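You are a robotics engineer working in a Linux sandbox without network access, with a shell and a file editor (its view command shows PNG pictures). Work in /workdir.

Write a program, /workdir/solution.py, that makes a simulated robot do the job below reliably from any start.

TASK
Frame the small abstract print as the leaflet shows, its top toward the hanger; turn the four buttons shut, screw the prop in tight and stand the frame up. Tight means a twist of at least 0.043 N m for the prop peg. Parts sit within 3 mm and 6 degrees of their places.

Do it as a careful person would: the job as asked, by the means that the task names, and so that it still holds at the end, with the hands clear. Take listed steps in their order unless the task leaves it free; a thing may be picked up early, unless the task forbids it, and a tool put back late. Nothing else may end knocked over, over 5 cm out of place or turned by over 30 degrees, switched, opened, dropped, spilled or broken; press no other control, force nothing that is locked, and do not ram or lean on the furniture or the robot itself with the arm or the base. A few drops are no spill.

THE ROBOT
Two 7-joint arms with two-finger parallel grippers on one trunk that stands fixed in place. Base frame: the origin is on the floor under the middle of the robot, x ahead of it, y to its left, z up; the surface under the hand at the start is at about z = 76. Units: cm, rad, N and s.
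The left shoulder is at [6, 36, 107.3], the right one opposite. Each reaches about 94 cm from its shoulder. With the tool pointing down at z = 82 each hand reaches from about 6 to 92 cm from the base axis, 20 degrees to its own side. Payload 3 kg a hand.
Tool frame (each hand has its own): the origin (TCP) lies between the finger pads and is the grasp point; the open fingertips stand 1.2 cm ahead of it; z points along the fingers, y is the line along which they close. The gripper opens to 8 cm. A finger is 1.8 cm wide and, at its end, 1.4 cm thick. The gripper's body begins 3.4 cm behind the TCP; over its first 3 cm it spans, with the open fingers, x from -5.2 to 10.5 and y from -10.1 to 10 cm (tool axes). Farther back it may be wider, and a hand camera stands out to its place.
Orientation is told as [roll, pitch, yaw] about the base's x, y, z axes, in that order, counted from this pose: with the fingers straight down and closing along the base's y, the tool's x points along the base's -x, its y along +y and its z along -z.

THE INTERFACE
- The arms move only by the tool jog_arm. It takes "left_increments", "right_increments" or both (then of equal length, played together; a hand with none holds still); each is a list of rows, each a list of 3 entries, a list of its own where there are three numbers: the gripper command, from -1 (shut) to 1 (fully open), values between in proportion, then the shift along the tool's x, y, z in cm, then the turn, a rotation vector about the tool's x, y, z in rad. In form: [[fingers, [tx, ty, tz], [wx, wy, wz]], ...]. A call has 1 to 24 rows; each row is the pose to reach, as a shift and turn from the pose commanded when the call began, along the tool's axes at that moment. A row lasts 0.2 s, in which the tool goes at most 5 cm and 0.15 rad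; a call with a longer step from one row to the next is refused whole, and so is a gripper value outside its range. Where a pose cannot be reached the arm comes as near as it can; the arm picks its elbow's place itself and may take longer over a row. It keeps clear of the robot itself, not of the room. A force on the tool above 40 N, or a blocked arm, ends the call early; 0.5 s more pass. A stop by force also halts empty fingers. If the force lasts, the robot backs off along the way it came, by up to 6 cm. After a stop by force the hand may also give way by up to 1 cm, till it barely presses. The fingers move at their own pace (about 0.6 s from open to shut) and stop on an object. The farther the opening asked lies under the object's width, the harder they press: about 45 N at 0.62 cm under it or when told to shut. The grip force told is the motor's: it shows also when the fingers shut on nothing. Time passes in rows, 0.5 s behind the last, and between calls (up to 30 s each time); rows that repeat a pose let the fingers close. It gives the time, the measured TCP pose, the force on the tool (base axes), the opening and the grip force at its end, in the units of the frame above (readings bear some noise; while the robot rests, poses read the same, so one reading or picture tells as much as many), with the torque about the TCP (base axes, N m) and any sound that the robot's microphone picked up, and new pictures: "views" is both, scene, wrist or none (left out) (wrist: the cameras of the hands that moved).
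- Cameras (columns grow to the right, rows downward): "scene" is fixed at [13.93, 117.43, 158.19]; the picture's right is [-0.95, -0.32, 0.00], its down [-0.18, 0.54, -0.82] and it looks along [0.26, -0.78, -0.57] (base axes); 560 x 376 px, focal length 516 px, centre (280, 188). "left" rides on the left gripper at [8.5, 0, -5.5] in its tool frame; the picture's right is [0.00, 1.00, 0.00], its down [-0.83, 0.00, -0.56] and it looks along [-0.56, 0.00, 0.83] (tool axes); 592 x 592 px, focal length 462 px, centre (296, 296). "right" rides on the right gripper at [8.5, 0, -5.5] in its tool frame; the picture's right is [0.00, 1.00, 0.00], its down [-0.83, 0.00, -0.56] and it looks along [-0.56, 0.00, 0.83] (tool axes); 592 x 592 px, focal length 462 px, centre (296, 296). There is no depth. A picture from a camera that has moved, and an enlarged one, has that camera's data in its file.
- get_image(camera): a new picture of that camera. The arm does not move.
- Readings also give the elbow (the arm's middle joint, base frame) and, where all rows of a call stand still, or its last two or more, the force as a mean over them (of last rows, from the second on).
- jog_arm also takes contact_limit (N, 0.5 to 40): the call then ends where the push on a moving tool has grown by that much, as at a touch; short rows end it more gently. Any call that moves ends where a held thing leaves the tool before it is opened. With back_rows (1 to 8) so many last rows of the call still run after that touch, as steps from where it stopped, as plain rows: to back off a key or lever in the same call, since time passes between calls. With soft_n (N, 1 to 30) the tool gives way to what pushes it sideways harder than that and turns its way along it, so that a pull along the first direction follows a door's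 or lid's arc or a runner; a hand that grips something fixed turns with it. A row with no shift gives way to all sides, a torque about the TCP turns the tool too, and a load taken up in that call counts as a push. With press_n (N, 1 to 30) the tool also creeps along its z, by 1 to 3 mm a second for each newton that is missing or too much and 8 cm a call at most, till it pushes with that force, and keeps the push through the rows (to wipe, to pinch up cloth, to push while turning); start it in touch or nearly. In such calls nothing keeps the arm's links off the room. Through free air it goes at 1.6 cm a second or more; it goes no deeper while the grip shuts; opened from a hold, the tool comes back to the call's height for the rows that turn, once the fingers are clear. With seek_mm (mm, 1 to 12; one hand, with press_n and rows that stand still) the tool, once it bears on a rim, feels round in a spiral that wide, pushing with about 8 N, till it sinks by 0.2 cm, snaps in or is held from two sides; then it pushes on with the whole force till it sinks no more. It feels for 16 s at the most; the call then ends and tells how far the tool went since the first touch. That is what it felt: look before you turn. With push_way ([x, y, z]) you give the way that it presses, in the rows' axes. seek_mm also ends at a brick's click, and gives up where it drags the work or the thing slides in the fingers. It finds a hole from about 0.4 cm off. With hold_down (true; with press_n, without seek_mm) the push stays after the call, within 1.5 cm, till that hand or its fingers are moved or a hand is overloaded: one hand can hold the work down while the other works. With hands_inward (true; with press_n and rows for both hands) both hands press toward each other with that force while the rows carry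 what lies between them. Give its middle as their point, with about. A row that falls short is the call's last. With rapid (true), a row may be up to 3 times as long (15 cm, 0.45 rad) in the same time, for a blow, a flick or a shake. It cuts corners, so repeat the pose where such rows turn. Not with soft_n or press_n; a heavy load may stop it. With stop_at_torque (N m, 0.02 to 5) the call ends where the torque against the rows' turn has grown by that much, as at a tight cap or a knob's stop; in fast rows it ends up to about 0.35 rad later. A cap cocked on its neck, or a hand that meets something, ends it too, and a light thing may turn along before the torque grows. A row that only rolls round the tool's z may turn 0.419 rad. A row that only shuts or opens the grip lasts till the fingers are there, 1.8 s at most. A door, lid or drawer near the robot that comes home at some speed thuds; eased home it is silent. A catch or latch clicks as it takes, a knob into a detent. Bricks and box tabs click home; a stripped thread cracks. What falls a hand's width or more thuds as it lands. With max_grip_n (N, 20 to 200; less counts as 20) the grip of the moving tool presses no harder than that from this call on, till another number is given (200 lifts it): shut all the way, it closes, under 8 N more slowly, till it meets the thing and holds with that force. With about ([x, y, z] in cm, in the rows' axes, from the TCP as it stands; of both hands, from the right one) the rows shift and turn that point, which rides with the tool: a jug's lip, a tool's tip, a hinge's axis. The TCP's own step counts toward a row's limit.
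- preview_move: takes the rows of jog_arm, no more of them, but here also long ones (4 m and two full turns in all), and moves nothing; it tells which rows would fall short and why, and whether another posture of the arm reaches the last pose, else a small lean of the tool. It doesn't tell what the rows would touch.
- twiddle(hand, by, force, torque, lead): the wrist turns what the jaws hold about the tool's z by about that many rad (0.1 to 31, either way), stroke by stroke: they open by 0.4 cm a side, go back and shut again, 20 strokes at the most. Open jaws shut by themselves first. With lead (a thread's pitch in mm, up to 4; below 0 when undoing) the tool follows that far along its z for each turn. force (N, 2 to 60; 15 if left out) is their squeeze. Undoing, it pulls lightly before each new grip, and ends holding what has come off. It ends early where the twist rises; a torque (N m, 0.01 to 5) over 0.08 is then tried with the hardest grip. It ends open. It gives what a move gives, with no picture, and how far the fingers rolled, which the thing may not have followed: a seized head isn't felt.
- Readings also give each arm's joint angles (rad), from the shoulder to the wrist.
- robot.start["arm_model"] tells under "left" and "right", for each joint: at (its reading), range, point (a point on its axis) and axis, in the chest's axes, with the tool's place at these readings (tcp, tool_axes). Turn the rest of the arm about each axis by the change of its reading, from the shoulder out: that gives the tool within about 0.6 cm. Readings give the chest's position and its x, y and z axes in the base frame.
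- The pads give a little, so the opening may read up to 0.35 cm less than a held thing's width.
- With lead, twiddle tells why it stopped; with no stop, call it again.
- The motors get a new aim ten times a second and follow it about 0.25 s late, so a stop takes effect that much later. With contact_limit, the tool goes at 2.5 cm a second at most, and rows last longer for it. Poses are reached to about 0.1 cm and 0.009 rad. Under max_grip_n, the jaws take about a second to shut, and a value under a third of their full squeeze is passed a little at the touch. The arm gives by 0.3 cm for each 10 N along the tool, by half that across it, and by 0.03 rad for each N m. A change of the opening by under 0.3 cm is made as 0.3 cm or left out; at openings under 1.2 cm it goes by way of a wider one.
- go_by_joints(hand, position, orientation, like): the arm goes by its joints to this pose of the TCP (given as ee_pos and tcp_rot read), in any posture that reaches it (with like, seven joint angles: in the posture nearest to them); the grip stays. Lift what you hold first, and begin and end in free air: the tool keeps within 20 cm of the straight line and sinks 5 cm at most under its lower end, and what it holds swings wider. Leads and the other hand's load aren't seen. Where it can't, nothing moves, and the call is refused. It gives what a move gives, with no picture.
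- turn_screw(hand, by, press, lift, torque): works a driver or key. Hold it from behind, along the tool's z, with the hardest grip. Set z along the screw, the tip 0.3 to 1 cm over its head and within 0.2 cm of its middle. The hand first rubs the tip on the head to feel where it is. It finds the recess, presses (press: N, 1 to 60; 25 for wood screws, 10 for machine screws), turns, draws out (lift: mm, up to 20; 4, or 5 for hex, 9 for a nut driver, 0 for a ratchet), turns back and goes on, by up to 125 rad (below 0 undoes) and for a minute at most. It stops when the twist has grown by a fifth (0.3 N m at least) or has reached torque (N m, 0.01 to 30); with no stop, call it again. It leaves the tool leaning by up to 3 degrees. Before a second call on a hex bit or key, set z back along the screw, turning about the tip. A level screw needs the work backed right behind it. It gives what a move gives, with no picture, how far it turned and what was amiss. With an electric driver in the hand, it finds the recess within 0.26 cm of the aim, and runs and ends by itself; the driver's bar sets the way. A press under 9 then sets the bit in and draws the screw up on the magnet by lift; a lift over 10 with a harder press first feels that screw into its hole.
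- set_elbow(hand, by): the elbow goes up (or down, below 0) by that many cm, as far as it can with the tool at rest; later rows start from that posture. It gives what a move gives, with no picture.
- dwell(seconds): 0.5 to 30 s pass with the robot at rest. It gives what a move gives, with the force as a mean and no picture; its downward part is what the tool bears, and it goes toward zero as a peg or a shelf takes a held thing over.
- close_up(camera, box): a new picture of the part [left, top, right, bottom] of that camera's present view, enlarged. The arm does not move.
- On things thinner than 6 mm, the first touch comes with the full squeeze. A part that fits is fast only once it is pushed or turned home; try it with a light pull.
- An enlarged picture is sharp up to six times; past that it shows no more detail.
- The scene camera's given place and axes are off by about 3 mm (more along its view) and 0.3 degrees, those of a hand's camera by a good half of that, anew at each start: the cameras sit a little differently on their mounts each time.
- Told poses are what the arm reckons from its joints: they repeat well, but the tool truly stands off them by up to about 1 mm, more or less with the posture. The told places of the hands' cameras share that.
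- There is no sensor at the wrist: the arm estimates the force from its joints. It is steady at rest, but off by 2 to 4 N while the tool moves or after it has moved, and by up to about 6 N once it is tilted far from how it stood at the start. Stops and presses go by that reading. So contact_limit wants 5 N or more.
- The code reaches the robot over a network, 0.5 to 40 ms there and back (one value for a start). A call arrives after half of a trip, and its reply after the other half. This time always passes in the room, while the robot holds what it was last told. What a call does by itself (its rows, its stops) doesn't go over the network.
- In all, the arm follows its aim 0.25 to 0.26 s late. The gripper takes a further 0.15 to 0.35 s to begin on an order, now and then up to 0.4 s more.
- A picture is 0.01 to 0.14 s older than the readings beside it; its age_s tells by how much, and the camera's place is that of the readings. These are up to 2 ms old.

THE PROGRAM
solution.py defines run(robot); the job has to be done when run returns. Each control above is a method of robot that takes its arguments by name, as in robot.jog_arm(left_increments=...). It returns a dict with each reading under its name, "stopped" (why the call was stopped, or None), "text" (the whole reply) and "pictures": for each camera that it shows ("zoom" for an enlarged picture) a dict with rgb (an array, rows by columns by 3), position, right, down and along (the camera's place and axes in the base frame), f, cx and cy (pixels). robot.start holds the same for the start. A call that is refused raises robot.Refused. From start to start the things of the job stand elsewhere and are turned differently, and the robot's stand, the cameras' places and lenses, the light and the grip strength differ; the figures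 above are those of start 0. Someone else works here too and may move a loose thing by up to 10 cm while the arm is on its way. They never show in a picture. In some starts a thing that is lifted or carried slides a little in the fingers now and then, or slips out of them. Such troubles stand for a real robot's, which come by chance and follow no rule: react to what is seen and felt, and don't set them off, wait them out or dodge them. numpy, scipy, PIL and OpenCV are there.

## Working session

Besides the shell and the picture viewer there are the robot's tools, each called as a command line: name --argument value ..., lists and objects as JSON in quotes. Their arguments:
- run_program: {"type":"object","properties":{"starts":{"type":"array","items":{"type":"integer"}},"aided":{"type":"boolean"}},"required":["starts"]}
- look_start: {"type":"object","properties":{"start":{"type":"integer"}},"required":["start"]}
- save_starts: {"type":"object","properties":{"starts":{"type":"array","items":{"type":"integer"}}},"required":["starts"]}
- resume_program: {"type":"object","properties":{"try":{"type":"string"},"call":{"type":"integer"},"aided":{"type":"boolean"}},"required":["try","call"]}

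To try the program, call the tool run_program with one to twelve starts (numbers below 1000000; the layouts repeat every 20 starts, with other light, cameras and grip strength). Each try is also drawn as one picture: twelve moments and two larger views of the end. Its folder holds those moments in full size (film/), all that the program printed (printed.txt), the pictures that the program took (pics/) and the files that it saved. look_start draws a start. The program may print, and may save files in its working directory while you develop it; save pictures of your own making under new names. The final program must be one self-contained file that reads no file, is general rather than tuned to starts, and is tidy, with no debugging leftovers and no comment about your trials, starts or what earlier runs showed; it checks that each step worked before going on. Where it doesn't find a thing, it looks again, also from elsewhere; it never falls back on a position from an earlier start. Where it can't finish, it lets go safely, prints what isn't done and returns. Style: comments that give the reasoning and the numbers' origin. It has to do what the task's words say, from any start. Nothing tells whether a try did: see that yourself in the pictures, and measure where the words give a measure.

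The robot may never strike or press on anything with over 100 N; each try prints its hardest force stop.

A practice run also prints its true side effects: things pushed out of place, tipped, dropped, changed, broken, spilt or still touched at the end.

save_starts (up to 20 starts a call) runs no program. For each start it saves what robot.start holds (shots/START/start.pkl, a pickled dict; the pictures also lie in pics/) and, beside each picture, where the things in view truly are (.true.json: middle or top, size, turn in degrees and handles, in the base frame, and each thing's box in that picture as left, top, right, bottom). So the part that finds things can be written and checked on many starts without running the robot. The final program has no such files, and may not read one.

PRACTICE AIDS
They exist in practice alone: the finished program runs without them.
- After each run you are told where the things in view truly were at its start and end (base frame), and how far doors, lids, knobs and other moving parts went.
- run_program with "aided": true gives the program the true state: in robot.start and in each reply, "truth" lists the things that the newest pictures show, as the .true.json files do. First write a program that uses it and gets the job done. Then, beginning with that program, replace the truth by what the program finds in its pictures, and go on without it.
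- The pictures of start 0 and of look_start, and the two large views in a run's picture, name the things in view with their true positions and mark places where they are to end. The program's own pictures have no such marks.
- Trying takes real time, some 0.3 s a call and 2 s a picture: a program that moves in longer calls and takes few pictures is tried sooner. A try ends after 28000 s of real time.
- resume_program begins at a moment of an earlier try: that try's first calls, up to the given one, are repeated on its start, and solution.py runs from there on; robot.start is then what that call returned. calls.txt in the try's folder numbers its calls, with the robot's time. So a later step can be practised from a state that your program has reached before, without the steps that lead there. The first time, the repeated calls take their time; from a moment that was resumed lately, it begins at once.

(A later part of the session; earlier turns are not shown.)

```bash
cd /workdir && wc -l src/*.py && cat src/a_core.py
```

```text
  153 src/a_core.py
  294 src/b_vision.py
  618 src/c_steps.py
 1065 total
import math
from collections import namedtuple

import cv2
import numpy as np
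from scipy.optimize import least_squares
from scipy.spatial.transform import Rotation

# Lengths are in cm and angles in rad, in the base frame unless said otherwise.
X, Y, Z = np.eye(3)
deg = math.radians
DOWN = np.diag([-1.0, 1.0, -1.0])            # tool axes at roll = pitch = yaw = 0
CAMERA_AT = np.array([8.5, 0.0, -5.5])       # hand camera in the tool frame
CAMERA_AXES = np.array([[0, 1, 0], [-0.8274, 0, -0.5616], [-0.5616, 0, 0.8274]]).T
TIP = 1.2                                    # the fingertips stand this far ahead of the TCP


class Trouble(Exception):
    """A step did not work; the message says which."""


def unit(v):
    return np.asarray(v, float) / np.linalg.norm(v)


def turn(axis, angle):
    return Rotation.from_rotvec(unit(axis) * angle).as_matrix()


def rotvec(R):
    return Rotation.from_matrix(R).as_rotvec()


def wrap(angle, period=2 * math.pi):
    return (angle + period / 2) % period - period / 2


class Pose:
    """A rigid placement: origin p, axes in the columns of R."""

    def __init__(self, p, R=np.eye(3)):
        self.p, self.R = np.array(p, float), np.array(R, float)

    def __call__(self, points):
        return np.asarray(points, float) @ self.R.T + self.p

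    def __mul__(self, other):
        return Pose(self(other.p), self.R @ other.R)

    def inv(self):
        return Pose(-self.R.T @ self.p, self.R.T)

    def shifted(self, d):
        return Pose(self.p + d, self.R)

    def turned(self, axis, angle, about):
        Q = turn(axis, angle)
        return Pose(about + Q @ (self.p - about), Q @ self.R)

    @property
    def yaw(self):
        return math.atan2(self.R[1, 0], self.R[0, 0])


def nudge(v):
    """The pose of a shift v[:3] and a rotation vector v[3:]."""
    return Pose(v[:3], Rotation.from_rotvec(v[3:]).as_matrix())


def level(x, y, z, yaw):
    return Pose([x, y, z], turn(Z, yaw))


class Hand:
    """One arm with its gripper and camera."""

    def __init__(self, cell, name):
        self.cell, self.name = cell, name
        self.side = 1 if name == "left" else -1
        self.aim, self.asked = self.pose, self.read("opening")   # what was last commanded
        self.mount_error = Pose([0, 0, 0])                       # true camera in the told camera's axes

    def read(self, key):
        return self.cell.last[f"{self.name}_{key}"]

    @property
    def pose(self):
        return Pose(self.read("ee_pos"), Rotation.from_euler("xyz", self.read("tcp_rot")).as_matrix() @ DOWN)

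    def rows(self, poses, openings):
        steps = [self.aim.inv() * pose for pose in poses]
        return [[float(np.clip(w / 4 - 1, -1, 1)), s.p.tolist(), rotvec(s.R).tolist()] for s, w in zip(steps, openings)]

    def follow(self, poses, openings=None, **options):
        """Go through the poses, one row each. Returns why the arm stopped early, or None."""
        openings = [self.asked] * len(poses) if openings is None else openings
        for i in range(0, len(poses), 24):
            rows = self.rows(poses[i:i + 24], openings[i:i + 24])
            reply = self.cell.call("jog_arm", **{f"{self.name}_increments": rows}, **options)
            self.aim, self.asked = poses[i + len(rows) - 1], openings[i + len(rows) - 1]
            if reply["stopped"] or "out of reach" in reply["text"]:
                self.aim = self.pose
                return reply["stopped"] or "out of reach"
        return None

    def move(self, *goals, step=4.0, **options):
        """Go to the goals in turn, in straight lines."""
        return self.follow([q for a, b in zip((self.aim,) + goals, goals) for q in line(a, b, step)], **options)

    def swing(self, goal, like):
        """Go to the goal by the joints, in the posture nearest to `like`."""
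        try:
            self.cell.call("go_by_joints", hand=self.name, position=goal.p.tolist(), like=like,
                           orientation=Rotation.from_matrix(goal.R @ DOWN).as_euler("xyz").tolist())
            self.aim = goal
        except self.cell.robot.Refused:
            pass    # nothing has moved, and the posture it has will serve

    def jaws(self, opening, **options):
        return self.follow([self.aim], [opening], **options)


def close(a, b, shift, angle):
    return np.linalg.norm(a.p - b.p) < shift and np.linalg.norm(rotvec(a.R.T @ b.R)) < angle


def line(a, b, step):
    """Poses from a (left out) to b, in steps that a row allows (5 cm, 0.15 rad)."""
    w = rotvec(b.R @ a.R.T)
    n = max(1, math.ceil(np.linalg.norm(b.p - a.p) / step), math.ceil(np.linalg.norm(w) / 0.13))
    return [Pose(a.p + (b.p - a.p) * s, Rotation.from_rotvec(w * s).as_matrix() @ a.R) for s in np.arange(1, n + 1) / n]


class Cell:
    """The robot and its newest readings."""

    def __init__(self, robot):
        self.robot, self.last = robot, robot.start
        self.left, self.right = Hand(self, "left"), Hand(self, "right")

    def call(self, name, **arguments):
        reply = getattr(self.robot, name)(**arguments)
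        if "left_ee_pos" in reply:
            self.last = reply
        return reply


def camera_pose(eye, target, down=X):
    """The tool pose that puts its camera at eye, looking at target, with the picture's down toward `down`."""
    along = unit(np.subtract(target, eye))
    down = unit(down - along * (down @ along))
    R = np.array([np.cross(down, along), down, along]).T @ CAMERA_AXES.T
    return Pose(np.asarray(eye) - R @ CAMERA_AT, R)
```

```bash
cd /workdir && cat src/b_vision.py
```

```text
# ---------------------------------------------------------------- the parts
# Sizes were measured in close pictures. A part's x runs along its length toward the picture's
# bottom (away from the hanger), and its origin is the middle of its upper face as it lies.
TABLE = 76.0
FRAME = np.array([10.55, 8.0])       # half sizes
REBATE = np.array([9.0, 6.45])
PLATE = np.array([8.9, 6.35])        # pane, mount, print and backing alike: 1 mm of play a side
WINDOW = np.array([6.95, 4.62])
THICK = 0.3
BOSS = 7.25                          # from the backing's middle
BOSS_RADIUS, BOSS_HEIGHT = 1.1, 1.0
PEG_RADIUS, PEG_LENGTH = 0.6, 8.3
FRAME_DEPTH = 2.2
ON_RAILS = TABLE + 2.6 + THICK       # upper face of a plate on its rails

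# Everything that has to be found is bluer (or, the backing, redder) than what surrounds it, so
# edges are sought in blue minus red, which shadows hardly change.
COOL = np.array([-1.0, 0.0, 1.0])
YELLOW = np.array([0.0, 1.5, -1.5])
BRIGHT = np.ones(3) / 3 ** 0.5
ANY = np.zeros(3)


class View:
    """A hand camera's picture with the camera's place."""

    def __init__(self, picture, mount_error):
        self.rgb = picture["rgb"].astype(np.float32)
        self.f, self.centre = picture["f"], np.array([picture["cx"], picture["cy"]])
        self.told = Pose(picture["position"], np.array([picture[k] for k in ("right", "down", "along")]).T)
        self.camera = self.told * mount_error

    def project(self, points, camera=None):
        q = (camera or self.camera).inv()(points)
        return self.centre + self.f * q[..., :2] / np.maximum(q[..., 2:], 1e-3)

    def sample(self, pixels):
        """Colours at the pixels; NaN outside the picture."""
        grid = (pixels - 0.5).astype(np.float32).reshape(-1, pixels.shape[-2], 2)
        colours = cv2.remap(self.rgb, grid, None, cv2.INTER_LINEAR, borderValue=[np.nan] * 3)
        return colours.reshape(pixels.shape[:-1] + (3,))

    def colour(self, pose, middle, half):
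        """The mean colour of a rectangle on a part's face."""
        ticks = np.linspace(-1, 1, 9)
        spots = np.stack(np.meshgrid(ticks * half[0], ticks * half[1], [0]), -1)[:, :, 0] + middle
        return self.sample(self.project(pose(spots))).mean((0, 1))

    def coolness(self, pose, middle, half):
        colour = self.colour(pose, middle, half)
        return colour @ COOL / colour.sum()


def sides(half):
    """For each side of a rectangle: its middle, its outward normal and half its run."""
    for axis in (0, 1):
        for sign in (1, -1):
            out = np.eye(3)[axis] * sign
            yield out * half[axis], out, np.eye(3)[1 - axis] * half[1 - axis]


def pieces(middle, out, run, tint):
    """An edge cut into pieces of about 2 cm, less 0.5 cm at each corner: (middle, half run, normal, tint)."""
    length = np.linalg.norm(run) - 0.5
    n = max(2, round(length))
    return [(middle + unit(run) * length * (2 * i + 1 - n) / n, unit(run) * length / n, out, tint) for i in range(n)]


def outline(half, eye, tint, hole=False):
    """The edges of a plate that show against the background from eye: where a side face shows, its far edge."""
    edges = []
    for middle, out, run in sides(half):
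        out = -out if hole else out
        face_shows = (eye - middle) @ out > 0
        lower = face_shows == (eye[2] > 0)
        edges += pieces(middle - Z * THICK * lower, out, run, tint)
    return edges


def cool_edges(eye):
    return outline(PLATE, eye, COOL)


def mount_edges(eye):
    return outline(PLATE, eye, BRIGHT) + outline(WINDOW, eye, COOL, hole=True)


def plain_edges(eye):
    return outline(PLATE, eye, ANY)


def backing_edges(eye):
    return [piece for side in sides(PLATE) for piece in pieces(*side, YELLOW)]


def full_frame_edges(eye):
    """The outer edge of the frame's back: lighter than a side face, bluer than the table."""
    return [piece for middle, out, run in sides(FRAME) for piece in pieces(middle, out, run, BRIGHT if (eye - middle) @ out > 0 else COOL)]


def frame_edges(eye):
    """The same, with the rebate's rim where its wall shows."""
    walls = [(middle, -out, run) for middle, out, run in sides(REBATE) if (eye - middle) @ out < 0]
    return full_frame_edges(eye) + [piece for wall in walls for piece in pieces(*wall, BRIGHT)]


def flank_edges(eye):
    """The front and back edges of the frame's side faces that show."""
    faces = [(middle, run) for middle, out, run in sides(FRAME) if (eye - middle) @ out > 0]
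    return [piece for middle, run in faces for z, out in ((0, Z), (-FRAME_DEPTH, -Z)) for piece in pieces(middle + Z * z, out, run, COOL)]


def shank_edges(eye):
    """The two sides of the peg's lower half; its origin is the tip of its thread."""
    across = unit(np.cross(Z, eye))
    return [piece for out in (across, -across) for piece in pieces(out * PEG_RADIUS + Z * 2.8, out, Z * 2.3, -BRIGHT)]


def peg_edges(eye):
    """The sides and the round top of the peg where it sticks out of its block."""
    across, ball = unit(np.cross(Z, eye)), Z * (PEG_LENGTH - PEG_RADIUS)
    up = unit(np.cross(eye - ball, across))
    edges = [piece for out in (across, -across) for piece in pieces(out * PEG_RADIUS + Z * 5.3, out, Z * 2.8, -BRIGHT)]
    for a in np.linspace(-1, 1, 5):
        out, run = up * math.cos(a) + across * math.sin(a), across * math.cos(a) - up * math.sin(a)
        edges.append((ball + out * PEG_RADIUS, run * 0.08, out, -BRIGHT))
    return edges


def boss_edges(eye):
    """The boss's outline: its top's rim on the far side, its foot on the near one."""
    outs = [turn(Z, a) @ X for a in np.arange(16) * math.pi / 8]
    return [(out * BOSS_RADIUS - Z * BOSS_HEIGHT * (out @ eye > 0), np.cross(Z, out) * 0.12, out, -BRIGHT) for out in outs]


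# flank: how far a side face may seem to stick out; turn: how far round the search goes.
Part = namedtuple("Part", "name edges half tint flank turn")
THE_FRAME = Part("frame", frame_edges, FRAME, COOL, 1.2, deg(90))
THE_FULL_FRAME = THE_FRAME._replace(edges=full_frame_edges)
THE_PANE = Part("pane", cool_edges, PLATE, COOL, 0, deg(30))
THE_MOUNT = Part("window mount", mount_edges, PLATE, COOL, 0, deg(30))
THE_PRINT = Part("print", cool_edges, PLATE, COOL, 0, deg(30))
THE_BACKING = Part("backing", plain_edges, PLATE, YELLOW, 0, deg(30))


class Edges:
    """A part's edges as one view should show them, and the picture's answer across each piece."""

    STEP = 0.5   # px between samples across an edge

    def __init__(self, view, model, pose, reach):
        self.view = view
        middle, run, out, tint = map(np.array, zip(*model(pose.inv()(view.camera.p))))
        self.points, self.out = middle, out
        spots = view.project(pose(middle[:, None] + run[:, None] * np.linspace(-0.9, 0.9, 14)[:, None]))
        self.pixels = view.project(pose(middle))
        way = spots[:, -1] - spots[:, 0]
        normal = way[:, ::-1] * [1, -1] / np.linalg.norm(way, axis=1, keepdims=True)
        self.normal = normal * np.sign(np.sum(normal * (view.project(pose(middle + out * 0.1)) - self.pixels), 1))[:, None]
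        self.offsets = np.arange(-reach, reach + 0.01, self.STEP)
        across = np.arange(-reach - 1, reach + 1.01, self.STEP)
        profile = view.sample(spots[:, :, None] + self.normal[:, None, None] * across[:, None]).mean(1)
        inside, outside = profile[:, :-4], profile[:, 4:]
        step = (inside - outside) / (np.nan_to_num(profile).mean((1, 2))[:, None, None] + 20)
        self.answer = np.nan_to_num(np.where(tint.any(1)[:, None], np.maximum(np.sum(step * tint[:, None], 2), 0), np.linalg.norm(step, axis=2)))

    def shift(self, pose, camera=None):
        """How far each piece has moved across itself, in px, with the part at this pose."""
        return np.sum((self.view.project(pose(self.points), camera) - self.pixels) * self.normal, 1)

    def peaks(self):
        """Where each piece's strongest answer lies, and a weight that is 0 if there is no clear edge."""
        rows, k = np.arange(len(self.answer)), np.argmax(self.answer[:, 1:-1], 1) + 1
        a, b, c = (self.answer[rows, k + i] for i in (-1, 0, 1))
        clear = (b >= a) & (b >= c) & (b > 0.025)    # grain gives about 0.01
        where = self.offsets[k] + self.STEP * (a - c) / np.minimum(2 * (a - 2 * b + c), -1e-9)
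        return np.where(clear, where, 0), clear * np.minimum(b / 0.08, 1)


def in_plane(x, y, yaw):
    return nudge(np.array([x, y, 0, 0, 0, yaw]))


def sweep(view, model, pose, shift, angle):
    """The best pose on a grid of shifts and turns in the part's own plane."""
    scale = view.f / np.linalg.norm(view.camera.p - pose.p)
    edges = Edges(view, model, pose, math.ceil(scale * (shift + 10 * angle)) + 2)
    slope = np.array([edges.shift(pose * in_plane(*d)) for d in np.eye(3) * 0.01]) / 0.01
    s, a = np.linspace(-shift, shift, 31), np.linspace(-angle, angle, 25)
    grid = np.stack(np.meshgrid(s, s, a), -1).reshape(-1, 3)
    index = np.clip(np.rint((grid @ slope - edges.offsets[0]) / edges.STEP).astype(int), 0, len(edges.offsets) - 1)
    # The root keeps one strong edge from outvoting several faint ones.
    score = np.sqrt(edges.answer)[np.arange(len(edges.answer)), index].sum(1)
    return pose * in_plane(*grid[np.argmax(score)])


GRAIN = 0.3   # px: so well a clear piece of edge is found
SWELL = 0.5   # px: by about so much a camera's blur shifts all of a part's edges outward or inward
FLAT = np.array([5, 5, 1e-3, 1e-5, 1e-5, 1])    # spreads for a part known to lie flat at its height
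LOOSE = np.array([5, 5, 0.3, 0.005, 0.005, 1])  # the same, seen by a camera whose place is less sure


def fit(view, model, pose, shift=1.0, angle=deg(4), spread=FLAT):
    """Fit the model's edges to the picture, from within shift and angle of the pose.

    spread is how far the part may be off in each of its six freedoms. Returns the pose and, for
    each side, the share of its pieces that lie on an edge in the picture.
    """
    while shift > 0.25:
        pose = sweep(view, model, pose, shift, angle)
        shift, angle = shift / 3, angle / 3
    v = np.zeros(7)
    for reach in (3, 2.5, 2.5):
        edges = Edges(view, model, pose * nudge(v[:6] * spread), reach)
        where, weight = edges.peaks()

        def misfit(v):
            return edges.shift(pose * nudge(v[:6] * spread)) + v[6] * SWELL - where
        v = least_squares(lambda v: np.r_[misfit(v) * weight / GRAIN, v], v, loss="soft_l1").x
    hit = (weight > 0) & (np.abs(misfit(v)) < 1)
    side = np.argmax(edges.out @ np.array([X, -X, Y, -Y]).T, 1)
    return pose * nudge(v[:6] * spread), np.array([hit[side == k].mean() for k in np.unique(side)])


def sound(hits):
    """A true fit has nearly all pieces on edges, but one side may be hidden; a false one has under half."""
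    return np.sort(hits)[1:].mean() >= 0.75 and np.sort(hits)[1] >= 0.55


def search(view, part, around, reach):
    """The part's rough pose within reach of `around`: where each half of each side differs from what lies outside it."""
    cell, margin = 0.25, 56
    n = round(reach / cell)
    ticks = np.arange(-n - margin, n + margin + 1) * cell
    grid = np.stack(np.meshgrid(ticks, ticks, [0], indexing="ij"), -1)[:, :, 0]
    best = (-np.inf, around)
    for yaw in np.arange(-part.turn, part.turn + 0.01, deg(3)):
        pose = around * in_plane(0, 0, yaw)
        colours = view.sample(view.project(pose(grid)))
        shade = np.nan_to_num(colours @ part.tint / (colours.sum(2) + 30)).astype(np.float32)
        steps = []
        for middle, out, run in sides(part.half):
            mean = cv2.blur(shade, np.rint(np.abs(out * 0.75 + run * 0.8) / cell).astype(int)[1::-1].tolist())
            for at in (middle - run / 2, middle + run / 2):
                (a, b, _), (c, d, _) = (np.rint((at + out * w) / cell).astype(int) + margin for w in (-0.6, part.flank + 0.6))
                steps.append(mean[a:a + 2 * n + 1, b:b + 2 * n + 1] - mean[c:c + 2 * n + 1, d:d + 2 * n + 1])
        score = np.sqrt(np.maximum(steps, 0)).mean(0) + np.sqrt(np.maximum(np.min(steps, 0), 0))
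        i, j = np.unravel_index(np.argmax(score), score.shape)
        if score[i, j] > best[0]:
            best = score[i, j], pose * in_plane((i - n) * cell, (j - n) * cell, 0)
    return best[1]


def find_peg(view, around, reach):
    """The peg's pose within reach of `around`, and the share of its edges that show.

    It is first sought as a line that is darker than what lies to both sides of it and beyond its top.
    """
    ticks = np.arange(-reach, reach + 0.01, 0.2)
    axes = around + np.stack(np.meshgrid(ticks, ticks, np.linspace(2.8, 8, 9)), -1).reshape(-1, 9, 3)
    across = unit(np.cross(Z, view.camera.p - around))
    onward = unit(np.cross(view.camera.p - around, across))
    left, middle, right, beyond = (view.sample(view.project(axes + d)).sum(2) + 30 for d in (-across, 0, across, onward * 0.8))
    darker = np.nan_to_num(1 - np.c_[middle / np.minimum(left, right), np.repeat(middle[:, -1:] / beyond[:, -1:], 3, 1)])
    waist = axes[np.argmax(np.sqrt(np.maximum(darker, 0)).mean(1)), 4]
    # It stands loosely in its hole and may lean by 5 degrees.
    guesses = [Pose(waist, turn(Y, deg(lean))) * Pose(Z * (around[2] - waist[2])) for lean in (0, -4, 4)]
    fits = [fit(view, peg_edges, guess, 0.5, 0, np.array([5, 5, 1e-3, 0.03, 0.05, 1e-5])) for guess in guesses]
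    return max(((pose, hits.mean()) for pose, hits in fits), key=lambda found: found[1])


def best_supported(view, model, poses):
    """Of the poses, the one whose edges show best, and the share of its pieces that do."""
    shares = [np.mean(weight * (1 - np.abs(where) / 12)) for where, weight in (Edges(view, model, pose, 4).peaks() for pose in poses)]
    return poses[np.argmax(shares)], max(shares)


def calibrate(views, frame):
    """How the camera sits on its mount, from views of the frame all round. Returns that and the frame's pose."""
    seen = [Edges(view, frame_edges, fit(view, frame_edges, frame, spread=LOOSE)[0], 2) for view in views]
    peaks = [edges.peaks() for edges in seen]

    def misfit(v):
        # The mount is told to about 2 mm and 0.2 degrees, each pose of the arm to about 0.3 mm.
        mount, pose = nudge(v[:6] * np.repeat([0.2, deg(0.2)], 3)), frame * in_plane(*v[6:9])
        parts = [v[:6], v[9:]]
        for edges, (where, weight), arm in zip(seen, peaks, v[10:].reshape(-1, 6) * np.repeat([0.03, deg(0.03)], 3)):
            parts.append((edges.shift(pose, edges.view.told * mount * nudge(arm)) + v[9] * SWELL - where) * weight / GRAIN)
        return np.concatenate(parts)

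    v = least_squares(misfit, np.zeros(10 + 6 * len(views)), loss="soft_l1").x
    return nudge(v[:6] * np.repeat([0.2, deg(0.2)], 3)), frame * in_plane(*v[6:9])
```

```bash
cd /workdir && sed -n 1,420p src/c_steps.py
```

```text
# ---------------------------------------------------------------- handling
LEDGE = -1.25         # the rebate's floor, from the frame's back
PINCH_PITCH = deg(57)
OVERLAP = 1.15        # so much of the 1.75 cm pad takes hold of a plate
CARRY_TILT = deg(42)  # a plate held by its faces keeps the wide gripper body clear of the table from here up
PEG_TOP = 8.6         # of the peg screwed home, over the frame's back
HANDOVER = deg(50)
STANDING = deg(108)
HARD, LIGHT = 200, 20
NEAREST = 37          # x at which a hand still passes in front of its own shoulder
BODY_CORNER = np.array([0, PLATE[1] + 9.5, 0])   # where the gripper's body comes lowest while it pinches a plate
BODY_ROOM = 3.2                                  # it is 2 cm to either side there


def tool_down(point, yaw):
    return Pose(point, turn(Z, yaw) @ DOWN)


def under_edge(edge, inward, pitch, opening, overlap, camera):
    """The tool pose, pitched down toward `inward`, whose lower pad bears on `edge` at `overlap` from its tip."""
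    z = inward * math.cos(pitch) - Z * math.sin(pitch)
    x = np.cross(Z, inward)
    x *= np.sign(x @ camera)
    up = inward * math.sin(pitch) + Z * math.cos(pitch)
    return Pose(edge + up * opening / 2 + z * (overlap - TIP), np.array([x, np.cross(z, x), z]).T)


def slant_gap(slant):
    """The opening at which one pad is on a plate's edge and the other's tip on its face."""
    return OVERLAP * math.tan(slant) + THICK / math.cos(slant)


def entering(frame, seat, tilt, gap, height):
    """A plate with its left side raised by tilt, its low edge `gap` from the rebate's right wall and `height` over seat."""
    return frame * Pose([0, gap - REBATE[1], seat + height], turn(X, tilt)) * Pose([0, PLATE[1], THICK])


def raised(foot, angle):
    """The frame tilted up by angle, with its bottom on the table at foot."""
    return foot * Pose(Z * FRAME_DEPTH / 2 * abs(math.cos(angle)), turn(Y, angle)) * Pose([-FRAME[0], 0, FRAME_DEPTH / 2])


def check_arrow(view, picture):
    """The dark arrow on the print's back has the barbs of its head 2.5 cm from the middle, toward the top."""
    top, bottom = (view.colour(picture, [x, 1.5, 0], [0.3, 0.3]).sum() for x in (-2.5, 2.5))
    if top > 0.8 * bottom:
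        raise Trouble("the arrow on the print does not point to the hanger")


def flat(pose, z):
    return level(*pose.p[:2], z, pose.yaw)


class Job:
    def __init__(self, robot):
        self.cell = Cell(robot)
        self.left, self.right = self.cell.left, self.cell.right
        self.frame = None      # as last seen
        self.places = {}       # the plates on their rails, as last seen
        self.laid = 0          # plates in the frame

    # ------------------------------------------------------------ moving
    def go(self, hand, *goals, step=4.0):
        """Move through free air; a stop or a pose out of reach is trouble."""
        stopped = hand.move(*goals, step=step)
        if stopped:
            raise Trouble(f"the {hand.name} arm did not get to {goals[-1].p.round(1)}: {stopped}")
        if not close(hand.aim, hand.pose, 0.15, 0.012):   # free, it comes closer than that to its true aim
            hand.aim = hand.pose

    def home(self, hand):
        return camera_pose([28, 36 * hand.side, 124], [46, 36 * hand.side, TABLE])

    def unwind(self, hand):
        """Go back to the plain posture, elbow up, from which each joint has room to turn.

        The hand may swing 20 cm wide on the way, so the left one first leaves the side where the lamp hangs.
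        """
        free = self.home(hand).shifted(-Y * 24 * (hand is self.left))
        hand.move(free)
        hand.swing(free, [-0.5 * (hand is self.left), -0.6, 0, 2.3, 0, 1.6, 0])

    def park(self, hand):
        if not close(hand.aim, self.home(hand), 0.01, 0.01):
            self.unwind(hand)
            hand.move(self.home(hand))

    def farthest(self, hand, y, radius):
        """The x at which a point at y lies that far from the hand's shoulder."""
        return 6 + math.sqrt(radius ** 2 - (y - 36 * hand.side) ** 2)

    def hand_for(self, *points):
        """The hand that has all the points nearest to the middle of its reach."""
        return min((self.left, self.right), key=lambda hand: max(abs(math.dist(p[:2], (6, 36 * hand.side)) - 52) for p in points))

    def holds(self, hand, width):
        return width * 0.5 < hand.read("opening") < width + 0.25

    # ------------------------------------------------------------ looking
    def picture(self, hand):
        return View(self.cell.call("get_image", camera=hand.name)["pictures"][hand.name], hand.mount_error)

    def look(self, hand, eye, target, down=X):
        hand.move(camera_pose(eye, target, down))
        return self.picture(hand)

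    def look_down(self, hand, part, aside=(0, 0)):
        """A picture from 34 cm over the part, or from as near to there as the arm reaches well."""
        return self.look(hand, [np.clip(part.p[0] - 2 + aside[0], 28, 52), part.p[1] + aside[1], TABLE + 37], part.p)

    def find(self, hand, part, guess, reach):
        """Search for the part from high up, from one viewpoint after another."""
        hand.asked = 8
        for dx, dy in ((0, 0), (-12, 0), (12, 0), (0, -12), (0, 12)):
            target = guess.p + [dx, dy, 0]
            view = self.look(hand, [np.clip(target[0] - 20, 26, 45), target[1], TABLE + 52], target)
            pose, hits = fit(view, part.edges, search(view, part, guess, reach), spread=LOOSE)
            if sound(hits) and hits.min() > 0.5:
                return flat(pose, guess.p[2])
        raise Trouble(f"the {part.name} is nowhere to be seen")

    def measure(self, hand, part, guess, look):
        """The part's exact pose in a picture that look(guess) takes; if it has gone from there, it is sought first."""
        for _ in range(3):
            view = look(guess)
            pose, hits = fit(view, part.edges, guess)
            if sound(hits):
                return pose, view
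            guess = self.find(hand, part, guess, 12)
        raise Trouble(f"the {part.name} does not show clearly")

    def measure_plate(self, hand, part, aside=(0, 0)):
        self.places[part.name], view = self.measure(hand, part, self.places[part.name], lambda at: self.look_down(hand, at, aside))
        return self.places[part.name], view

    def measure_frame(self, hand, look):
        frame, view = self.measure(hand, THE_FRAME if self.laid < 4 else THE_FULL_FRAME, self.frame, look)
        self.frame = frame if abs(wrap(frame.yaw - self.frame.yaw)) < math.pi / 2 else frame * in_plane(0, 0, math.pi)
        return view

    def inspect_frame(self, hand):
        return self.measure_frame(hand, lambda frame: self.look_down(hand, frame))

    def watch_frame(self, hand):
        """Measure the frame from the hand's own side, where it can stay while the other hand works."""
        def look(frame):
            aside = frame.R[:, 1] * hand.side
            eye = frame.p + aside * 18 + Z * 33
            return self.look(hand, [min(eye[0], 62), *eye[1:]], frame.p + Z * 4, aside)
        return self.measure_frame(hand, look)

    def calibrate(self, hand):
        """Find how the hand's camera sits on its mount, by looking at the frame from all round."""
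        self.frame = self.find(hand, THE_FRAME, self.frame, 12)
        views = [self.look_down(hand, self.frame)]
        for yaw in (80, 0, -80)[::hand.side]:
            way = turn(Z, deg(yaw)) @ X
            views.append(self.look(hand, self.frame.p - way * 17 + Z * 31, self.frame.p, way))
        hand.mount_error, self.frame = calibrate(views, self.frame)
        self.park(hand)

    # ------------------------------------------------------------ the frame
    def survey(self):
        """The frame lies between two boards: pane and mount on its left, print, backing and peg on its right."""
        self.park(self.right)
        self.park(self.left)
        self.frame = self.find(self.left, THE_FRAME, level(52, 10, TABLE + FRAME_DEPTH, 0), 28)
        self.park(self.left)
        x, y = self.frame.p[:2]
        picture = self.find(self.right, THE_PRINT, level(x - 7, y - 21, ON_RAILS, 0), 14)
        self.park(self.right)
        mount = self.find(self.left, THE_MOUNT, level(picture.p[0], y + 19, ON_RAILS, 0), 12)
        self.park(self.left)
        # On each board the two plates lie 16 cm apart.
        self.places = {THE_PANE.name: mount * in_plane(0, 16, 0), THE_MOUNT.name: mount,
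                       THE_PRINT.name: picture, THE_BACKING.name: picture * in_plane(0, -16, 0)}
        self.bench = np.array([picture.p[0], (picture.p[1] + mount.p[1]) / 2])
        self.calibrate(self.right)
        self.calibrate(self.left)

    def place_frame(self):
        """Lay the frame between the boards, hanger toward the robot, far enough back to leave room to pinch the print."""
        hand, corner = self.left, self.places[THE_PRINT.name](BODY_CORNER)
        goal = level(corner[0] + FRAME[0] + BODY_ROOM - 1.2, self.bench[1], TABLE + FRAME_DEPTH, 0)
        for _ in range(4):
            view = self.inspect_frame(hand)
            top, bottom = (view.coolness(self.frame, [end * (FRAME[0] + REBATE[0]) / 2, 0, 0], [0.25, 1.5]) for end in (-1, 1))
            if bottom < top:    # the hanger is brass
                self.frame = self.frame * in_plane(0, 0, math.pi)
            if close(self.frame, goal, 1.0, deg(4)):
                return
            self.move_frame(hand, goal)
        raise Trouble("the frame could not be laid in place")

    def move_frame(self, hand, goal):
        """Carry the frame by its near rail. To turn round it has to rise over the boards' rails."""
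        end = min((-1, 1), key=lambda s: self.frame([s, 0, 0])[0])
        half_turn = end == 1
        rail = self.frame([end * (FRAME[0] + REBATE[0]) / 2, 0, TIP + LEDGE + self.laid * THICK + 0.2])
        grip = tool_down(rail, wrap(self.frame.yaw, math.pi) + hand.side * math.pi / 2 * (1 if half_turn else -1))
        hand.asked = 3.0
        self.go(hand, grip.shifted(Z * 8), grip.shifted(Z * 2))
        if not hand.move(grip, step=0.4, contact_limit=12):
            hand.jaws(0, max_grip_n=HARD)
        if self.holds(hand, FRAME[0] - REBATE[0]):
            held, start = self.frame.inv() * grip, self.frame.shifted(Z * (4.5 if half_turn else 0.3))
            angle = wrap(goal.yaw - self.frame.yaw + math.pi / 2 * half_turn) - math.pi / 2 * half_turn
            steps = np.linspace(0, 1, 31 if half_turn else 11)
            if not (hand.move(start * held, step=1.5)
                    or hand.follow([start.turned(Z, angle * s, start.p).shifted((goal.p - self.frame.p) * s) * held for s in steps])):
                hand.move(goal * held, step=0.6)
            self.frame = flat(hand.pose * held.inv(), goal.p[2])
        hand.jaws(3)
        self.go(hand, hand.aim.shifted(Z * 10))

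    def pull_frame(self):
        """Draw the frame forward, with the fingertips behind its near rail, to where it will have room to stand."""
        x, y = self.bench
        within_reach = self.farthest(self.right, y, 76) - BOSS   # the right hand brings backing and peg
        goal = max(min(x, within_reach), x - 7, 35)
        for _ in range(3):
            if self.frame.p[0] < goal + 1.5:
                return
            hook = tool_down(self.frame([1.3 - REBATE[0], 0, LEDGE + self.laid * THICK + TIP]), self.frame.yaw)
            way = X * (goal - self.frame.p[0])
            hand = self.hand_for(hook.p, hook.p + way)
            self.park(self.right if hand is self.left else self.left)
            hand.asked = 8
            self.go(hand, hook.shifted(Z * 8), hook.shifted(Z))
            hand.move(hook.shifted(-Z * 0.1), step=0.3)
            hand.move(hand.aim.shifted(way - X * 0.4), step=1)
            self.go(hand, hand.aim.shifted(X * 0.2 + Z * 10))
            self.frame = self.frame.shifted(way)
            self.inspect_frame(hand)
        raise Trouble("the frame could not be drawn forward")

    # ------------------------------------------------------------ the plates
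    def pinch_up(self, hand, plate, along, camera):
        """Close on the plate's left edge from aslant, one pad under it, and raise that edge till the pads lie flat."""
        inward = -plate.R[:, 1]
        edge = plate([along, PLATE[1], -THICK])
        up = inward * math.sin(PINCH_PITCH) + Z * math.cos(PINCH_PITCH)
        hand.asked = slant_gap(PINCH_PITCH) + 0.7
        # The upper tip lands 1 mm before the lower pad, which alone would shove the plate away.
        start = under_edge(edge - up * 0.45, inward, PINCH_PITCH, hand.asked, OVERLAP, camera)
        back = -start.R[:, 2]
        if camera @ X > 0:    # the wrist has the room to turn half round only clockwise
            self.go(hand, tool_down(start.p + Z * 16, -math.pi / 2))
        self.go(hand, start.shifted(back * 3 + Z * 8), start.shifted(back * 3))
        hand.follow([start.shifted(back * d) for d in (2, 1.2, 0.6, 0.2, 0)])
        hand.jaws(0, max_grip_n=HARD)
        if hand.read("opening") < slant_gap(PINCH_PITCH) / 2:
            return False
        radius = PLATE[1] + 5    # to the far ends of the rails

        def rolled(s):
            tilt, pitch = CARRY_TILT * s, PINCH_PITCH + (CARRY_TILT - PINCH_PITCH) * s
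            at = edge + radius * (Z * math.sin(tilt) + inward * (1 - math.cos(tilt)))
            return under_edge(at, inward, pitch, slant_gap(pitch - tilt), OVERLAP, camera)
        # Slowest at first, where the wedge is steep and the fingers have far to follow.
        hand.follow([rolled(s) for s in np.linspace(0, 1, 37)[1:] ** 1.3])
        hand.move(hand.aim.shifted(Z * 5), step=1.5)
        return self.holds(hand, THICK)

    def turn_over(self, hand):
        start = Pose([*hand.aim.p[:2], TABLE + 23], hand.aim.R)
        self.go(hand, start, *[start.turned(start.R[:, 2], -a, start.p) for a in (math.pi / 2, math.pi)])

    def in_hand(self, hand, watcher, model, held, shift):
        """How the plate lies in the hand, as the watcher sees it. The pads keep it in its plane."""
        view = self.picture(watcher)
        for reach in (shift, 2):
            plate, hits = fit(view, model, hand.pose * held, reach, deg(5) * reach, np.array([5, 5, 0.1, 0.01, 0.01, 1]))
            if np.sort(hits)[1] >= 0.4 and hits.mean() >= 0.5:   # the gripper hides up to half of it
                return hand.pose.inv() * plate, view
        raise Trouble("the plate does not show in the hand")

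    def hover(self, hand, watcher, model, place, held):
        """Carry the plate to its place over the frame and look how it lies in the hand."""
        goal = place * held.inv()
        self.go(hand, Pose([max(hand.aim.p[0], NEAREST), goal.p[1], max(goal.p[2], hand.aim.p[2])], goal.R), goal)
        return self.in_hand(hand, watcher, model, held, 1.0)

    def line_up(self, hand, watcher, model, place, held):
        """Bring the plate to the place, well within its 1 mm of play lengthwise, and return how it then rides on the aim.

        The arm sticks on tiny moves, so it corrects by coming anew from above; and the plate may slide
        between the pads at any time, so each round ends with a look.
        """
        bias = in_plane(0, 0, 0)
        for _ in range(6):
            aim = place * bias * held.inv()
            self.go(hand, aim.shifted(Z * 1.5), aim, aim, step=1)
            lag = place.inv() * hand.pose * held
            bias = in_plane(-0.6 * lag.p[0], 0, -0.6 * lag.yaw) * bias
            held = self.in_hand(hand, watcher, model, held, 0.7)[0]
            miss = place.inv() * hand.pose * held
            if abs(miss.p[0]) < 0.045 and abs(miss.yaw) < deg(0.35) and np.linalg.norm(miss.p[1:]) < 0.25:
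                break
        return hand.aim.inv() * place * Pose([0, *miss.p[1:]])

    def lay_in(self, model, along, check=None):
        """Set the pinched plate's low edge in the rebate, let it down on the lower finger, and draw that out."""
        hand, inward, seat = self.left, -self.frame.R[:, 1], LEDGE + self.laid * THICK
        place = entering(self.frame, seat, CARRY_TILT, 0.5, 6)
        held = under_edge(place([along, PLATE[1], -THICK]), inward, CARRY_TILT, THICK, OVERLAP, -X).inv() * place
        held, view = self.hover(hand, self.right, model, place, held)
        if check:
            check(view, hand.pose * held)
        held = self.line_up(hand, self.right, model, entering(self.frame, seat, CARRY_TILT, 0.5, 0.5 - seat), held)
        hand.move(*[entering(self.frame, seat, CARRY_TILT, gap, 0.1) * held.inv() for gap in (0.5, 0.2)], step=0.3)
        along = self.frame.inv()(hand.aim.p)[0]
        overlap = TIP - held([0, PLATE[1], -THICK])[2]

        def lowered(tilt, pitch, opening, overlap):
            edge = entering(self.frame, seat, tilt, THICK * math.sin(tilt), 0)([along, PLATE[1], -THICK])
            return under_edge(edge, inward, pitch, opening, overlap, -X)
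        hand.jaws(1.5)
        end_pitch, end_overlap = deg(70), 0.7
        end_tilt = math.asin((0.25 + 1.35 * math.cos(end_pitch) + end_overlap * math.sin(end_pitch) - seat) / (2 * PLATE[1]))
        stages = np.linspace([deg(39), CARRY_TILT, 1.5, overlap], [end_tilt, end_pitch, 9.5, end_overlap], 17)[1:]
        stages[:, 2] = np.minimum(stages[:, 2], 5.5)
        hand.follow([lowered(*stage) for stage in stages], stages[:, 2])
        hand.move(hand.aim.shifted(-inward * 1.0), step=0.15)
        self.go(hand, hand.aim.shifted(Z * 4))

    def feel(self, hand, x):
        """How far over its seat the top plate lies at x, felt with the open fingertips near its two sides."""
        seat = LEDGE + self.laid * THICK
        touch = tool_down(self.frame([x, 0, seat + TIP]), self.frame.yaw)
        hand.asked = 7.6
        self.go(hand, Pose([*hand.aim.p[:2], touch.p[2] + 2.5 - seat], hand.aim.R), touch.shifted(Z * (2 - seat)), touch.shifted(Z * (0.6 - seat)))
        hand.move(touch.shifted(-Z * 0.25), step=0.1, contact_limit=6)
        return hand.pose.p[2] - touch.p[2]

    def settle(self, hand, part):
        """Check that the plate lies flat on its seat; one that has caught on the rim is rubbed in."""
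        self.laid += 1
        for _ in range(3):
            for x in (min(4.5, self.farthest(hand, self.frame.p[1], 78) - self.frame.p[0]), -4.5):
                if self.feel(hand, x) > 0.15:
                    break
            else:
                self.go(hand, hand.aim.shifted(Z * 10))
                return
            here = hand.aim
            hand.move(*[here.shifted(self.frame.R @ [dx, dy, 0]) for dx, dy in ((0, -0.3), (-0.4, -0.3), (0.4, -0.3), (0, 0.2))], step=0.15, press_n=5)
        raise Trouble(f"the {part.name} does not lie flat in the frame")

    def pick_by_edge(self, part, aside, camera):
        """Pinch the plate at its middle, or as far short of it as keeps the gripper's body off the frame. Returns where."""
        hand = self.left
        for _ in range(3):
            self.unwind(hand)
            plate, _ = self.measure_plate(hand, part, aside)
            x, y, _ = self.frame.inv()(plate(BODY_CORNER))
            along = np.clip(-FRAME[0] - BODY_ROOM - x, -3, 0) if abs(y) < FRAME[1] + 8 else 0
            if self.pinch_up(hand, plate, along, camera):
                return along
            hand.jaws(3)
            self.go(hand, hand.aim.shifted(-hand.aim.R[:, 2] * 3))
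            self.go(hand, tool_down(hand.aim.p + Z * 10, -math.pi / 2 * (camera @ X > 0)))
        raise Trouble(f"the {part.name} could not be picked up")

    def put_pane(self):
        along = self.pick_by_edge(THE_PANE, (-12, -12), -X)
        self.watch_frame(self.right)
        self.lay_in(cool_edges, along)
        self.settle(self.left, THE_PANE)

    def put_mount(self):
        """The mount is held across its border, one finger through the window."""
        hand, seat, tilt = self.left, LEDGE + THICK, deg(9)
        self.unwind(hand)
        for _ in range(3):
            mount, _ = self.measure_plate(hand, THE_MOUNT)
            grip = tool_down(mount([0, (PLATE[1] + WINDOW[1]) / 2, TIP - THICK - 0.25]), mount.yaw)
            hand.asked = 3.2
            self.go(hand, grip.shifted(Z * 8), grip.shifted(Z * 1.5))
            if not hand.move(grip, step=0.4, contact_limit=8):
                hand.jaws(0, max_grip_n=LIGHT)
            self.go(hand, grip.shifted(Z * 6), step=1.5)
            if self.holds(hand, PLATE[1] - WINDOW[1]):
                break
        else:
            raise Trouble("the window mount could not be picked up")
        self.watch_frame(self.right)
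        held, _ = self.hover(hand, self.right, mount_edges, entering(self.frame, seat, tilt, 0.5, 6), grip.inv() * mount)
        held = self.line_up(hand, self.right, mount_edges, entering(self.frame, seat, tilt, 0.4, 0.5 - seat), held)
        low = math.asin((0.45 - seat) / (2 * PLATE[1]))
        hand.move(*[entering(self.frame, seat, *at) * held.inv() for at in ((tilt, 0.4, 0.1), (tilt, 0.05, 0.1), (low, 0, 0.05))], step=0.25)
        hand.jaws(3.2)
        self.go(hand, hand.aim.shifted(Z * 3))
        self.settle(hand, THE_MOUNT)

    def put_print(self):
        """The print lies face up with its top away from the robot: a half roll brings it face down, top to the hanger."""
        self.park(self.right)
        hand = self.left
        along = self.pick_by_edge(THE_PRINT, (0, 8), X)
        self.turn_over(hand)
        self.go(hand, Pose([max(hand.aim.p[0], NEAREST), self.frame.p[1] + 22, hand.aim.p[2]], hand.aim.R))
        self.watch_frame(self.right)
        self.lay_in(plain_edges, -along, check_arrow)
        self.settle(hand, THE_PRINT)

    def put_backing(self):
        """The backing is held by its boss."""
        hand, seat, tilt = self.right, LEDGE + 3 * THICK, deg(5)
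        self.watch_frame(hand)
        self.pull_frame()
        self.park(self.left)
        for _ in range(3):
            backing, view = self.measure_plate(hand, THE_BACKING)
            grip = tool_down(backing([BOSS, 0, TIP + 0.25]), backing.yaw)
            hand.asked = 4
            self.go(hand, grip.shifted(Z * 9), grip.shifted(Z * 1.5))
            if not hand.move(grip, step=0.4, contact_limit=8):
```

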